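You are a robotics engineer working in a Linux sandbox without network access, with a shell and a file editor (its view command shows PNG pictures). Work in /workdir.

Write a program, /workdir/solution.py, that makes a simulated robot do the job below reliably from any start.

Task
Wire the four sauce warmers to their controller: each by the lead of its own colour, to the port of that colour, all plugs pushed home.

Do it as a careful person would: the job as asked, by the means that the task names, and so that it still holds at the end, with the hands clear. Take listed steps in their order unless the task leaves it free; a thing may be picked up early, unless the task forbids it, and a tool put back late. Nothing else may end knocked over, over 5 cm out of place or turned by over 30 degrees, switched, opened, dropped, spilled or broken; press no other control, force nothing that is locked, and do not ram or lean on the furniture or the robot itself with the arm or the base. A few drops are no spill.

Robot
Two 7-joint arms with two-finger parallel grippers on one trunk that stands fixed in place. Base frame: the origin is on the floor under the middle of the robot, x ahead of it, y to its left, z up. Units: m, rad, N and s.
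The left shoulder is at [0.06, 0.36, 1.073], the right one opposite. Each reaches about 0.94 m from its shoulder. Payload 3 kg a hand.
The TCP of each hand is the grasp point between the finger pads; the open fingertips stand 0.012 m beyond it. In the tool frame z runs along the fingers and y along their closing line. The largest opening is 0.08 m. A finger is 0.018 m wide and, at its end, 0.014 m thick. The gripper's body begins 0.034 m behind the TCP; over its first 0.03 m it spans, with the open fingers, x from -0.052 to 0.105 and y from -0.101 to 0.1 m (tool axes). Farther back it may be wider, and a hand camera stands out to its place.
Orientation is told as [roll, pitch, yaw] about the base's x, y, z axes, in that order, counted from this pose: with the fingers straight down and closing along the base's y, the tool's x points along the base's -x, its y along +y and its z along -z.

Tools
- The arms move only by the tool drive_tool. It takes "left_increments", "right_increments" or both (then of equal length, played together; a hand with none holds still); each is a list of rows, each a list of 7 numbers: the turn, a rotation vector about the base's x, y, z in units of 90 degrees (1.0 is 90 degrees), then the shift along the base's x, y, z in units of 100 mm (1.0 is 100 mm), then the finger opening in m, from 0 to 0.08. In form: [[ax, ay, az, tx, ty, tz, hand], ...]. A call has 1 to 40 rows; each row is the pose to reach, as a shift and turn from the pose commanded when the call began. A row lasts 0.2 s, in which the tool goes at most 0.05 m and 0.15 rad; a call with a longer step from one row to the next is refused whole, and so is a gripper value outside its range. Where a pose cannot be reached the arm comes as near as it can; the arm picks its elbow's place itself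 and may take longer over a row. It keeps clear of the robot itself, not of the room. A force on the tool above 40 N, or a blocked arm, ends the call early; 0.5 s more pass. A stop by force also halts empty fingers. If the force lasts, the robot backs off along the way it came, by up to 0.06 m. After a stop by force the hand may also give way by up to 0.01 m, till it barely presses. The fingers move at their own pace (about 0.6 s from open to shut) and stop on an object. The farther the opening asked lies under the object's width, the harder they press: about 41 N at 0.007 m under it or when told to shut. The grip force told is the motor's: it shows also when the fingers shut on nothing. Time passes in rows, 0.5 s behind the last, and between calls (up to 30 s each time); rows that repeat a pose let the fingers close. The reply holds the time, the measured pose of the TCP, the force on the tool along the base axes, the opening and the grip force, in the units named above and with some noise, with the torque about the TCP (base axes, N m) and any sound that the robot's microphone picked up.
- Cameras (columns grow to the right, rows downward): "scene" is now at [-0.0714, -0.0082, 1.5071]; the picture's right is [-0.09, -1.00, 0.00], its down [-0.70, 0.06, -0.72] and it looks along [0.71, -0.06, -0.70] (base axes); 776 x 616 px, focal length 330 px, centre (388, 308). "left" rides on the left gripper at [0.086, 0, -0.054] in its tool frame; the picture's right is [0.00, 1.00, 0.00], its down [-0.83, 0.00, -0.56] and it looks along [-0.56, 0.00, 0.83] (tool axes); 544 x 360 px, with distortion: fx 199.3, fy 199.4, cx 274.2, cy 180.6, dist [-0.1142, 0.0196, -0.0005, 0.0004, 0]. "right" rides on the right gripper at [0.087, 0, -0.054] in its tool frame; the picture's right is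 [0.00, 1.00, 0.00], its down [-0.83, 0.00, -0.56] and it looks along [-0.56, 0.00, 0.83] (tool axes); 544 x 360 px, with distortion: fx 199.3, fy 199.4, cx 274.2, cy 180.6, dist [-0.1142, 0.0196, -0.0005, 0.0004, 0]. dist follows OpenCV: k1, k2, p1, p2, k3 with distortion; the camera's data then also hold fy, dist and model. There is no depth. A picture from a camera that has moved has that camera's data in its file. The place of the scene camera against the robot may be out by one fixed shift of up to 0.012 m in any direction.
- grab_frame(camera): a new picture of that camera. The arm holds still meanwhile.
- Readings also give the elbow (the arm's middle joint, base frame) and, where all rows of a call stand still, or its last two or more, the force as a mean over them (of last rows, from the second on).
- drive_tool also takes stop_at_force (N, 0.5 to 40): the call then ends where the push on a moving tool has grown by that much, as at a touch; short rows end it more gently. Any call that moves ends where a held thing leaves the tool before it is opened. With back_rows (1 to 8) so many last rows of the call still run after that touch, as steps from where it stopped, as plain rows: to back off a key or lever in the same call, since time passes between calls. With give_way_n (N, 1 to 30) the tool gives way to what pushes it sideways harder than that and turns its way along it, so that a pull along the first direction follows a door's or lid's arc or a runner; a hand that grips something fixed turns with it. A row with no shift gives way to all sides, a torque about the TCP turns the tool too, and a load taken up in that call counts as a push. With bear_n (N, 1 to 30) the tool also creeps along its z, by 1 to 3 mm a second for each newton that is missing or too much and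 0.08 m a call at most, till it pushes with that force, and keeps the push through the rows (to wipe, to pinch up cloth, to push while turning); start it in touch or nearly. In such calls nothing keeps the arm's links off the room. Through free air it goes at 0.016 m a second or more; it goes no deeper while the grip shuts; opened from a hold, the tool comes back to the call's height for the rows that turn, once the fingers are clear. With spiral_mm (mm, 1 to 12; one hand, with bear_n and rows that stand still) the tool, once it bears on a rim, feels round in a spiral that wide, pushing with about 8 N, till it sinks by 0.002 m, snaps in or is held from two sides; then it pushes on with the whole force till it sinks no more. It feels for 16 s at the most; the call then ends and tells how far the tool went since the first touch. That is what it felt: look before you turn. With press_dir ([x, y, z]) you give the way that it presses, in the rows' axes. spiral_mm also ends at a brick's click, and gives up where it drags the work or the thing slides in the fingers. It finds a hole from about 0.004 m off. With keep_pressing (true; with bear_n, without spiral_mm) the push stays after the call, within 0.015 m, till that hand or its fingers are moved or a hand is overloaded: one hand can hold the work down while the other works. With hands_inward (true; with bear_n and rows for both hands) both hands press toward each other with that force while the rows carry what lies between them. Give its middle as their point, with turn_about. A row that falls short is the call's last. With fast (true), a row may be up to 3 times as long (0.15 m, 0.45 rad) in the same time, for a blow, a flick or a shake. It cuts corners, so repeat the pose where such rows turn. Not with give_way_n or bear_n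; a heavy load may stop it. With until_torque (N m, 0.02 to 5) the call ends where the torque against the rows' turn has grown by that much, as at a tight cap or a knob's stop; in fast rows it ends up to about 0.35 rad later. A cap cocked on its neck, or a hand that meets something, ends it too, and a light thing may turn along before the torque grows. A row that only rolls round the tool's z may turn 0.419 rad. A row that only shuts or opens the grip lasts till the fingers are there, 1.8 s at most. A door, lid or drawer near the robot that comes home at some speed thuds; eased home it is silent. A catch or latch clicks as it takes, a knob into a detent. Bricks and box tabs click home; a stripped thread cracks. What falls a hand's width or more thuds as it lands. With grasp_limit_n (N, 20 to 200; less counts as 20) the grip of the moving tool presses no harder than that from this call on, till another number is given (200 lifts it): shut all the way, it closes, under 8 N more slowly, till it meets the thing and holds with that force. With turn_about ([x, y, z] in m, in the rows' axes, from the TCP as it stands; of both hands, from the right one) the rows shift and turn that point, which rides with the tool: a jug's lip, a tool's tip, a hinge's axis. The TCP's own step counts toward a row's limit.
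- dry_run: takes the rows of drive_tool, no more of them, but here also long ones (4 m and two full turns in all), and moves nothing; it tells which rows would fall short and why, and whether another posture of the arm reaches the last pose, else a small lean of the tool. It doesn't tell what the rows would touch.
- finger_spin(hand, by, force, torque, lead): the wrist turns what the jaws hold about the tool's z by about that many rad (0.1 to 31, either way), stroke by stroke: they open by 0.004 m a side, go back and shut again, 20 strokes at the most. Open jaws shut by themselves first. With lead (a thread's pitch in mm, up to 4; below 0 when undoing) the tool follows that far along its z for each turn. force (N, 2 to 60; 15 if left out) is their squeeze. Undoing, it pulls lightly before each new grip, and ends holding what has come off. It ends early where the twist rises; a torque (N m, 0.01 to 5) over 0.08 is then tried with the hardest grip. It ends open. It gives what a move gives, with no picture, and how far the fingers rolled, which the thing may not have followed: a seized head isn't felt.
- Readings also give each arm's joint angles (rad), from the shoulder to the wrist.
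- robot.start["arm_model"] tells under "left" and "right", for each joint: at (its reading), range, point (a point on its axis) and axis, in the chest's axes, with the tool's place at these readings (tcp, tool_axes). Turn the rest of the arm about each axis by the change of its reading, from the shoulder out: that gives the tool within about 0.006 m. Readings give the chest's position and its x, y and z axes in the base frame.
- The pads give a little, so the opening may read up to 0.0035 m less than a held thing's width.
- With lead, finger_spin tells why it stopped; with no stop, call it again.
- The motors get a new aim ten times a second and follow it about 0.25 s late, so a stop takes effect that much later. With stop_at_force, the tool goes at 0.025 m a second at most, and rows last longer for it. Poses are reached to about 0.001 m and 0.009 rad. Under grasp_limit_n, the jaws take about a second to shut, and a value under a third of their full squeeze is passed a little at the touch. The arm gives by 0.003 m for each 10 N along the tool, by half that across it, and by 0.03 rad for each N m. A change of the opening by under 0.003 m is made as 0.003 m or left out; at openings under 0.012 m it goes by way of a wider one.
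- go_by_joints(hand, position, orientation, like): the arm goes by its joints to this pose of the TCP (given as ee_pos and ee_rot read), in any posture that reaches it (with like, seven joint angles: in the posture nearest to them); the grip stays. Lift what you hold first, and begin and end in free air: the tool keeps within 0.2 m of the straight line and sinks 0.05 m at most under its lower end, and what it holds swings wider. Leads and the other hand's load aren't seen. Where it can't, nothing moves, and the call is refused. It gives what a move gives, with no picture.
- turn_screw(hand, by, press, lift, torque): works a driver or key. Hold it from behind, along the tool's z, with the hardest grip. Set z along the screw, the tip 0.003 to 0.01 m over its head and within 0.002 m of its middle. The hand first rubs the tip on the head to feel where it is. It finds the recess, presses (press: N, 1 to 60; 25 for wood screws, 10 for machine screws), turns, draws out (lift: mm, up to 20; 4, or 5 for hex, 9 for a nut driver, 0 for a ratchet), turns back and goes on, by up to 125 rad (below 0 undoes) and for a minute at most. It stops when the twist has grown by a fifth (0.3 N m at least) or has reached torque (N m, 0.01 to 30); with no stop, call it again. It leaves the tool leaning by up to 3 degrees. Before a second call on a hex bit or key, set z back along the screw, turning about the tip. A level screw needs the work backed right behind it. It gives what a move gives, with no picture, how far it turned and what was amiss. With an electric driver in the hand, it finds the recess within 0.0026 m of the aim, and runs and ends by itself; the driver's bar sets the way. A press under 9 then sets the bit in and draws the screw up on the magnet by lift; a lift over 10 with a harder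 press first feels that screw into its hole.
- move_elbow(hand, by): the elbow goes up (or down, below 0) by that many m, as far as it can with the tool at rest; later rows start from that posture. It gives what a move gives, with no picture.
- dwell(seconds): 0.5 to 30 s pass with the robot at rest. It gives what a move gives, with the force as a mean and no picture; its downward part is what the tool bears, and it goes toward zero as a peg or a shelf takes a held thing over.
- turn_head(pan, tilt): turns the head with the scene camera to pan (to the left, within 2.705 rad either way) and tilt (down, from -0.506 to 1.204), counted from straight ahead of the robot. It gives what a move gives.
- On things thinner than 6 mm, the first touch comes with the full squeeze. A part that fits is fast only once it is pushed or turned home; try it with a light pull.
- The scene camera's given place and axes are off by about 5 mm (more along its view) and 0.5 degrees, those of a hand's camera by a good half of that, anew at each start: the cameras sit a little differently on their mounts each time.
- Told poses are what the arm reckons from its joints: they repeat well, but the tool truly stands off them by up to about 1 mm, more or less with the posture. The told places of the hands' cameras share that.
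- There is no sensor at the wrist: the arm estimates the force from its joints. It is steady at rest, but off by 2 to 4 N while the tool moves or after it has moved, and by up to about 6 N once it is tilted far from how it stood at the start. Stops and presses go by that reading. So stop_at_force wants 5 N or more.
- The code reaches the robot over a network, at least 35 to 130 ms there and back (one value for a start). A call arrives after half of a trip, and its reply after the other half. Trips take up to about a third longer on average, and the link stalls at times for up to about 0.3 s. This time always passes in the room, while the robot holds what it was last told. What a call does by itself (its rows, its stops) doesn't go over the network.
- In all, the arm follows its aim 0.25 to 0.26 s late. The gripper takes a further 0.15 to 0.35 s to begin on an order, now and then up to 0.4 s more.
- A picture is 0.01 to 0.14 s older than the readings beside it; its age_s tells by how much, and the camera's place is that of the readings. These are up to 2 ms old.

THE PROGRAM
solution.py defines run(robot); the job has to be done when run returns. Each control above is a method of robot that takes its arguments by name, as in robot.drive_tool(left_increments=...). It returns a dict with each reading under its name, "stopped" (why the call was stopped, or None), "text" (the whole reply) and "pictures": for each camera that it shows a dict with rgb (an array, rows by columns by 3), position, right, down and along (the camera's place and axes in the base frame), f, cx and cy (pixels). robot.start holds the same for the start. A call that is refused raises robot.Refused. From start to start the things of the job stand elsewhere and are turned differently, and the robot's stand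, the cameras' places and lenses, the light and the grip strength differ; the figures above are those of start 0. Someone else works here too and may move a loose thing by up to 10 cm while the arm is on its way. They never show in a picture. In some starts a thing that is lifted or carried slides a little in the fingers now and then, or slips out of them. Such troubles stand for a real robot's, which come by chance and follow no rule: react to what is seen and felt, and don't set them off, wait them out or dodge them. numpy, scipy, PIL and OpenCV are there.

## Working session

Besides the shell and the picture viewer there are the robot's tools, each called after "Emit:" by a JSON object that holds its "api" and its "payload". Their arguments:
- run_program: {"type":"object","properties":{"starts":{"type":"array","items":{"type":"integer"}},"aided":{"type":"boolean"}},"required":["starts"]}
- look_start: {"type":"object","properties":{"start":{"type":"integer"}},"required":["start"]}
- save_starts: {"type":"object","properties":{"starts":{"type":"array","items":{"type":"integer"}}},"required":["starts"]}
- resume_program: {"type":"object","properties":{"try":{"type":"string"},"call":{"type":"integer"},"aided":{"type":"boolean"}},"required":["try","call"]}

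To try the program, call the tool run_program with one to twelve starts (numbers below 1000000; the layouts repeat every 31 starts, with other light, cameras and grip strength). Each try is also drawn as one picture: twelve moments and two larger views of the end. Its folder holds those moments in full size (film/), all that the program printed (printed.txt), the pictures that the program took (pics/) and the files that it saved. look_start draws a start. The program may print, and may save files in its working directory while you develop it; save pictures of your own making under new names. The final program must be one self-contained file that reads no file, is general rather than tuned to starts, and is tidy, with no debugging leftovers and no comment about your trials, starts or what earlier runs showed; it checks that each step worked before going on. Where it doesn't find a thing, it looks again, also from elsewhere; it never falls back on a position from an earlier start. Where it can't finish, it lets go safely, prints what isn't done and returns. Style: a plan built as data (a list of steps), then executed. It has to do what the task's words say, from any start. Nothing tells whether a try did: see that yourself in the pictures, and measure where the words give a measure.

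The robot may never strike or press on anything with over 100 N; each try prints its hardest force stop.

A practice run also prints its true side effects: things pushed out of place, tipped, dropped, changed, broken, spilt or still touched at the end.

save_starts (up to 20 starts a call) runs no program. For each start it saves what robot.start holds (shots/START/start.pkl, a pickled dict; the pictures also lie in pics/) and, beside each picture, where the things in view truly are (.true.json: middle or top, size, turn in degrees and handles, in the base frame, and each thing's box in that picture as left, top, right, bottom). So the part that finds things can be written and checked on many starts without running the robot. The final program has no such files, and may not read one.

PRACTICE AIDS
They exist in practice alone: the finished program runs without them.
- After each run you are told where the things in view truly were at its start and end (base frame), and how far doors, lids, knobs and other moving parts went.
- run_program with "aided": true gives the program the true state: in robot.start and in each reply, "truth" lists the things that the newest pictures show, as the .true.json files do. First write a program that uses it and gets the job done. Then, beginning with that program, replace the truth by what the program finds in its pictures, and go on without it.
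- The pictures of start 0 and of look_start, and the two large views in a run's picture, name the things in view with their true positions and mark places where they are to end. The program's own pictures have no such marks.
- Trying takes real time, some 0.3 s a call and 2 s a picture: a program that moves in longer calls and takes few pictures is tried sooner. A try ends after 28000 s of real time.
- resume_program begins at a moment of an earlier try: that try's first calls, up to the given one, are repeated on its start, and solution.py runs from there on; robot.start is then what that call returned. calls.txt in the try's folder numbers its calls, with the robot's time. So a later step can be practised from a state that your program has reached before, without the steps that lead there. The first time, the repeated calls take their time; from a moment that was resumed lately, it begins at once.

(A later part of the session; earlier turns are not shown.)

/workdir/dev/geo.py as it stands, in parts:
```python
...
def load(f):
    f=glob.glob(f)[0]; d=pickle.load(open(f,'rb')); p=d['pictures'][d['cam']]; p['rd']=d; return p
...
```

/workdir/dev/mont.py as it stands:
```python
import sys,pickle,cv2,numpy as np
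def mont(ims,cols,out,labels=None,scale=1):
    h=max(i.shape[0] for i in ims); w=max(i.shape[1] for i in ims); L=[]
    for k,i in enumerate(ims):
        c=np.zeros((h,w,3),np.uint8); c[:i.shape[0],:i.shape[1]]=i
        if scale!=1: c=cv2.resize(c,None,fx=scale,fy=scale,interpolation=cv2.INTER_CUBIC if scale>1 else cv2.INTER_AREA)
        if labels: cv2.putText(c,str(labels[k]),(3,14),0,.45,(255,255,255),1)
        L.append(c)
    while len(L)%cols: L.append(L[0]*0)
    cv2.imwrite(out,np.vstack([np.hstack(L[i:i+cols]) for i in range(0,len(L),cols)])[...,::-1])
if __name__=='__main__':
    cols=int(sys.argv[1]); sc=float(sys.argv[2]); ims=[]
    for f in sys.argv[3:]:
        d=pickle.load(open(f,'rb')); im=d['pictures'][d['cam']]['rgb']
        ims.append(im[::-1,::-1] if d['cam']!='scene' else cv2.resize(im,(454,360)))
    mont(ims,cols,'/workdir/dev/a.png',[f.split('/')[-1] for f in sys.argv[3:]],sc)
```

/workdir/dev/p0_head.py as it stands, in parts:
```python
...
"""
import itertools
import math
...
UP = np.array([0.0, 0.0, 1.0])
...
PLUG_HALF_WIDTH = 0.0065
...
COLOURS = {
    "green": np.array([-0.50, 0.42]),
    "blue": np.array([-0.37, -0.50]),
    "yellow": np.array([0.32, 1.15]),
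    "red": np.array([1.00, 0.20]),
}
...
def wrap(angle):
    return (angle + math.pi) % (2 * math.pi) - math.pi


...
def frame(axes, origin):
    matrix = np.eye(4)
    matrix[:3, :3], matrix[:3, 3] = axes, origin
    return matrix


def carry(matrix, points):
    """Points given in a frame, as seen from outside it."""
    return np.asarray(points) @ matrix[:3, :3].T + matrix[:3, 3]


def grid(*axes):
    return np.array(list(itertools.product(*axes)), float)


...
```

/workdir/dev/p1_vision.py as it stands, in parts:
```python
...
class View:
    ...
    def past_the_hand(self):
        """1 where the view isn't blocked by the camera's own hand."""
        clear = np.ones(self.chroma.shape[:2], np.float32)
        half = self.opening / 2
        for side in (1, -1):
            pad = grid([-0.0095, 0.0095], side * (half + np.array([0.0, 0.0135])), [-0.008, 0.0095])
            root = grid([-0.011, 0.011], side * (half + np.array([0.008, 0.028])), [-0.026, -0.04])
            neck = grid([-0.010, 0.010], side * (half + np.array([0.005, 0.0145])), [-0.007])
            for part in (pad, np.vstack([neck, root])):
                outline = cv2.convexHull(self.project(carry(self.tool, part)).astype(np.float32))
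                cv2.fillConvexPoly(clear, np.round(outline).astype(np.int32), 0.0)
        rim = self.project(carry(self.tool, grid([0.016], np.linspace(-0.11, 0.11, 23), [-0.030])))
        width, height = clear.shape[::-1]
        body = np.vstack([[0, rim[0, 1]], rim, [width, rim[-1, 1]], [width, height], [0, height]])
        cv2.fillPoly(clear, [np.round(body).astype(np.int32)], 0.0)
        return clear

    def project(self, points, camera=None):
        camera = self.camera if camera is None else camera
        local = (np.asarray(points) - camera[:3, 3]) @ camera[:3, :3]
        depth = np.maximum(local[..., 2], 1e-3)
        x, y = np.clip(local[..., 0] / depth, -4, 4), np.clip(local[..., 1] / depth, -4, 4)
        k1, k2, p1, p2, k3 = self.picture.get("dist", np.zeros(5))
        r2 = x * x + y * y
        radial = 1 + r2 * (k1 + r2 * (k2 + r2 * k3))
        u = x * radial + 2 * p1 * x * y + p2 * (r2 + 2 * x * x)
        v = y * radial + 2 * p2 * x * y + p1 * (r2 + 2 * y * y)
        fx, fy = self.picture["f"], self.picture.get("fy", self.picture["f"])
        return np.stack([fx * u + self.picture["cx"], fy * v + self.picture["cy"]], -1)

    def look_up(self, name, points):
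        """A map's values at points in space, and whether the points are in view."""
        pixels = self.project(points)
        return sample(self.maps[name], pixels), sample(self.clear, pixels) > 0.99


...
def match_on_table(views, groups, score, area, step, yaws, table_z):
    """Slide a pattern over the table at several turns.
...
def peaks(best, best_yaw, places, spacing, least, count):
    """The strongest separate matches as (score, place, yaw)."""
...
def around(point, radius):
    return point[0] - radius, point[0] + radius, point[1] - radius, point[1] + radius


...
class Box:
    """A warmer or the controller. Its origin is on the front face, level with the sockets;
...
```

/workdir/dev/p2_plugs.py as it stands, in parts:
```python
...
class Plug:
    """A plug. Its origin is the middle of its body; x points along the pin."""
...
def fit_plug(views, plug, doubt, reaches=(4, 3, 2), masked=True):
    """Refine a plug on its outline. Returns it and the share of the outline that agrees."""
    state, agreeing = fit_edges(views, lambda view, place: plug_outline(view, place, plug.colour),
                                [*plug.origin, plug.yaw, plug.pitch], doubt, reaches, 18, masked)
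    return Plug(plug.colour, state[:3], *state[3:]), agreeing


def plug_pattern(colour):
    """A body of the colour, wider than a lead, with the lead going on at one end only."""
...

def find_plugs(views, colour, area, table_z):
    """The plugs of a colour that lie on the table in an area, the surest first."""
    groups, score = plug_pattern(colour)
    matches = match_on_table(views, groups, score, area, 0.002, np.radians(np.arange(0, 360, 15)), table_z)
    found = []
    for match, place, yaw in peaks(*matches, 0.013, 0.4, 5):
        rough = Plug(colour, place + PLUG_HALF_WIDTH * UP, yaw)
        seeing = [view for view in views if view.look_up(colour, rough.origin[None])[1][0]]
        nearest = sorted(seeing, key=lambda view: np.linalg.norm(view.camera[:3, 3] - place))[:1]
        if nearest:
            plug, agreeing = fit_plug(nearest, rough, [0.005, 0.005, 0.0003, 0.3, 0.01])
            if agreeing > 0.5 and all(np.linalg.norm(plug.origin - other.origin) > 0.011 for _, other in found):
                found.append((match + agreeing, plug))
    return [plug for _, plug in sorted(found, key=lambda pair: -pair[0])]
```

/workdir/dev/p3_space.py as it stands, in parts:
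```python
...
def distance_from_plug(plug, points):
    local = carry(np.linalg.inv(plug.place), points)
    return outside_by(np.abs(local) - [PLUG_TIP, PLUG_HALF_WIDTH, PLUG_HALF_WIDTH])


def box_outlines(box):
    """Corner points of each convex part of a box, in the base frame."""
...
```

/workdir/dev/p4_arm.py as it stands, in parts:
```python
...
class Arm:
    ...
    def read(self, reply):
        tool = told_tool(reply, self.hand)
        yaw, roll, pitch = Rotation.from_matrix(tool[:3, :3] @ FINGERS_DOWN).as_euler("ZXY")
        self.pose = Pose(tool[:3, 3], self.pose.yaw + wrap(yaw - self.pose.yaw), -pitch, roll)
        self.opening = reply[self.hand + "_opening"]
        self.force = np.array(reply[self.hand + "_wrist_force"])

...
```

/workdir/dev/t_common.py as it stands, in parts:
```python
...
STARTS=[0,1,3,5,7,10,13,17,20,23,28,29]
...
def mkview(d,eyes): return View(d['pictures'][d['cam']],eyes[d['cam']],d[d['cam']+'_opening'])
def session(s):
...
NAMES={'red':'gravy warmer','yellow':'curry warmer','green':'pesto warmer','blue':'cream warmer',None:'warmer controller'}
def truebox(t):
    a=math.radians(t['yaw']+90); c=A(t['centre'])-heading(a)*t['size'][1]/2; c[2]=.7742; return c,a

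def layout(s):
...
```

View /workdir/dev/a.png

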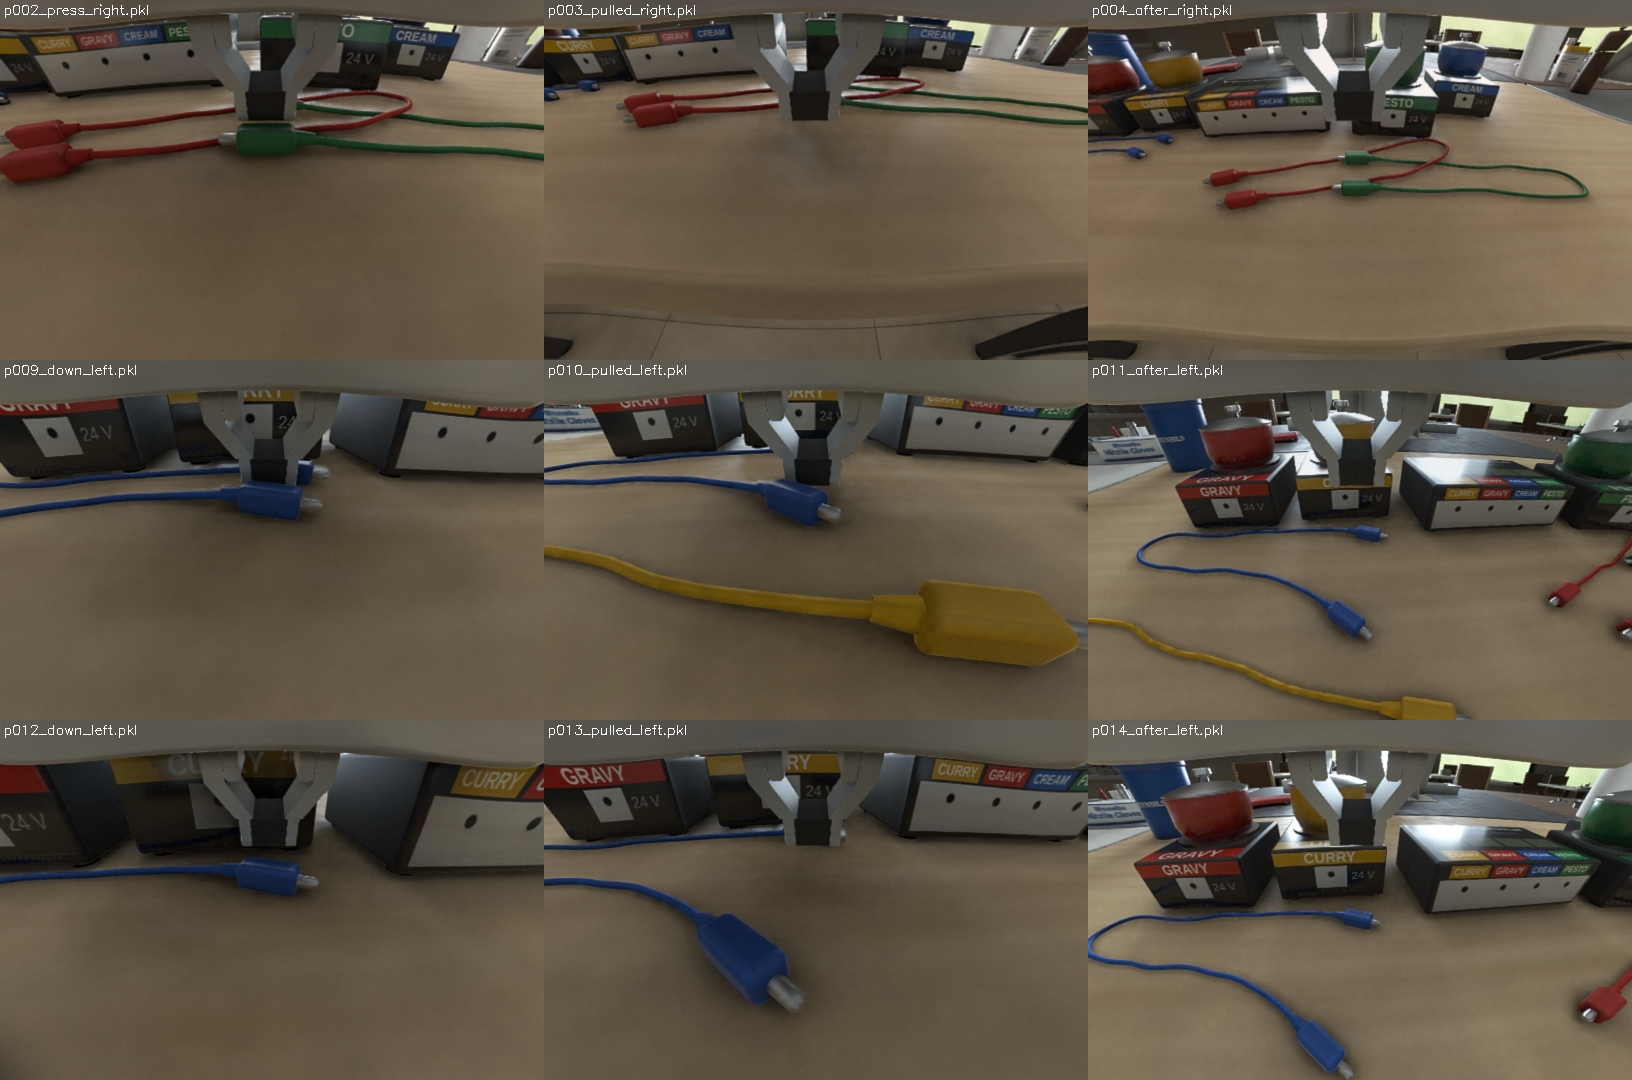

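```bash
cd /workdir/dev
python3 - <<'EOF'
s=open('p1_vision.py').read()
s=s.replace('''            for part in (pad, np.vstack([neck, root])):
                outline = cv2.convexHull(self.project(carry(self.tool, part)).astype(np.float32))
                cv2.fillConvexPoly(clear, np.round(outline).astype(np.int32), 0.0)
''','''            for part in (pad, np.vstack([neck, root])):
                self.blank(clear, carry(self.tool, part))
''')
s=s.replace('''    def project(self, points, camera=None):''','''    def blank(self, mask, corners):
        """Zero a mask where a convex solid covers the picture."""
        corners = corners[(corners - self.camera[:3, 3]) @ self.camera[:3, 2] > 0.02]
        if len(corners) > 2:
            halfway = (corners[:, None] + corners).reshape(-1, 3) / 2
            pixels = np.clip(self.project(halfway), -2000, 2000).astype(np.float32)
            cv2.fillConvexPoly(mask, np.round(cv2.convexHull(pixels)).astype(np.int32), 0.0)

    def without(self, solids):
        """The same view with these convex solids masked out."""
        view = copy.copy(self)
        view.clear = self.clear.copy()
        for corners in solids:
            self.blank(view.clear, corners)
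        return view

    def seen_from(self, tool):
        """The same view, as if the tool had stood in this frame."""
        view = copy.copy(self)
        view.tool, view.camera = tool, tool @ self.eye.mount
        return view

    def project(self, points, camera=None):''')
open('p1_vision.py','w').write(s)
s=open('p0_head.py').read()
s=s.replace("import itertools","import copy\nimport itertools")
open('p0_head.py','w').write(s)
s=open('p2_plugs.py').read()
a=s.index('def find_plugs')
s=s[:a]+'''def lead_end(view, plug):
    """Above zero where the picture shows the lead at the plug's tail, below where at its pin."""
    shown = []
    for way in (-1, 1):
        fan = grid(way * np.array([0.020, 0.023, 0.026, 0.030, 0.035, 0.04]), np.linspace(-1, 1, 7), [0.0])
        fan[:, 1] *= 0.35 * (np.abs(fan[:, 0]) - 0.016)
        fan[:, 2] = -0.1 * (np.abs(fan[:, 0]) - 0.02)
        value, _ = view.look_up(plug.colour, carry(plug.place, fan))
        shown.append(value.reshape(-1, 7).max(1).mean())
    return shown[0] - shown[1]


def find_plugs(views, colour, area, table_z):
    """The plugs of a colour that lie on the table in an area, the surest first."""
    groups, score = plug_pattern(colour)
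    matches = match_on_table(views, groups, score, area, 0.002, np.radians(np.arange(0, 360, 15)), table_z)
    fits = []
    for match, place, yaw in peaks(*matches, 0.008, 0.4, 8):
        rough = Plug(colour, place + PLUG_HALF_WIDTH * UP, yaw)
        seeing = [view for view in views if view.look_up(colour, rough.origin[None])[1][0]]
        if seeing:
            view = min(seeing, key=lambda view: np.linalg.norm(view.camera[:3, 3] - place))
            plug, agreeing = fit_plug([view], rough, [0.005, 0.005, 0.0003, 0.3, 0.01])
            if lead_end(view, plug) < 0:
                plug = replace(plug, yaw=wrap(plug.yaw + math.pi))
            if agreeing > 0.5:
                fits.append((match + agreeing, plug))
    found = []
    for _, plug in sorted(fits, key=lambda fit: -fit[0]):
        if all(distance_from_plug(other, plug.origin) > 0.004 for other in found):
            found.append(plug)
    return found
'''
open('p2_plugs.py','w').write(s)
EOF
cat > t7.py <<'EOF'
from t_common import *
for s in STARTS:
    eyes,D,T=session(s); _,TP=layout(s)
    sol=[o for c,n in NAMES.items() if n in T for o in box_outlines(Box((c,) if c else 'abcd',*truebox(T[n])))]
    out=''
    for key in ('over','plughigh','far_'):
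        V=[mkview(d,eyes).without(sol) for k,d in D.items() if key in k]; out+=' | '
        for c in COLOURS if key!='plughigh' else ('yellow','red'):
            area=(.45,.9,-.6,.6) if key=='over' else around([p.origin for p in TP if p.colour==c][0],.07)
            n=0
            for p in find_plugs(V,c,area,.74):
                t=min([t for t in TP if t.colour==c],key=lambda t:np.linalg.norm(t.origin-p.origin)); e=(p.origin-t.origin)*1000; da=math.degrees(wrap(p.yaw-t.yaw))
                if np.linalg.norm(e[:2])<4 and abs(da)<12: n+=1
                else: out+=f' {c[0]}({e[0]:.0f},{e[1]:.0f},{da:.0f})'
            out+=f' {c[0]}{n}'
    print(s,out,flush=True)
EOF
time python3 t7.py; python3 -c "
import pickle
print({tuple(pickle.load(open(f'/workdir/shots/{s}/start.pkl','rb'))['chest position']) for s in range(31)})"
```

```text
0  |  g2 b2 y2 r2 |  y2 r2 |  g2 b2 y2 r1
1  |  g2 b2 y2 r2 |  y2 r2 |  g2 b2 y1 r1
3  |  g2 b2 y2 r2 |  y2 r2 |  g2 b2 y(2,-1,175) y1 r1
5  |  g2 b(2,-1,-19) b1 y2 r(-1,2,37) r(-1,2,37) r0 |  y2 r(-3,-1,37) r(-3,-1,37) r0 |  g2 b(2,0,-19) b1 y2 r(-1,2,37) r(-1,1,36) r0
7  |  g2 b2 y2 r2 |  y2 r2 |  g2 b2 y2 r2
10  |  g(1,4,4) g1 b(5,7,6) b(5,8,-5) b0 y2 r(2,5,1) r(2,5,0) r(231,541,101) r0 |  y2 r2 |  g(2,4,1) g1 b2 y2 r2
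13  |  g2 b2 y2 r2 |  y2 r2 |  g2 b2 y1 r2
17  |  g2 b2 y2 r2 |  y2 r2 |  g2 b2 y2 r0
20  |  g2 b2 y2 r2 |  y2 r2 |  g2 b2 y(-4,-5,2) y0 r2
23  |  g2 b2 y2 r2 |  y2 r(0,-1,13) r1 |  g2 b2 y2 r1
28  |  g2 b2 y2 r2 |  y2 r2 |  g2 b2 y2 r2
29  |  g2 b2 y2 r2 |  y2 r2 |  g2 b2 y1 r2
{(0.0002, -0.0, 1.0731), (-0.0001, -0.0001, 1.0731), (0.0001, -0.0, 1.0732), (-0.0, 0.0, 1.073), (-0.0, 0.0001, 1.0728), (-0.0001, -0.0, 1.0729), (0.0001, 0.0001, 1.073), (-0.0003, 0.0, 1.0729), (0.0, -0.0001, 1.073), (-0.0001, -0.0001, 1.073), (0.0001, 0.0, 1.0731), (-0.0002, 0.0003, 1.073), (0.0, 0.0001, 1.0731), (-0.0001, 0.0002, 1.073), (0.0001, 0.0001, 1.0729), (0.0002, -0.0001, 1.073), (0.0, -0.0002, 1.0731), (0.0001, -0.0001, 1.0727), (0.0, -0.0001, 1.0729), (0.0001, 0.0, 1.073), (-0.0001, 0.0, 1.0732), (0.0001, -0.0, 1.0729), (-0.0001, 0.0001, 1.073), (0.0001, -0.0001, 1.073), (-0.0, 0.0001, 1.0729), (0.0, -0.0, 1.0731), (0.0001, -0.0001, 1.0729)}
real	0m52.376s
user	0m51.751s
sys	0m0.682s
```

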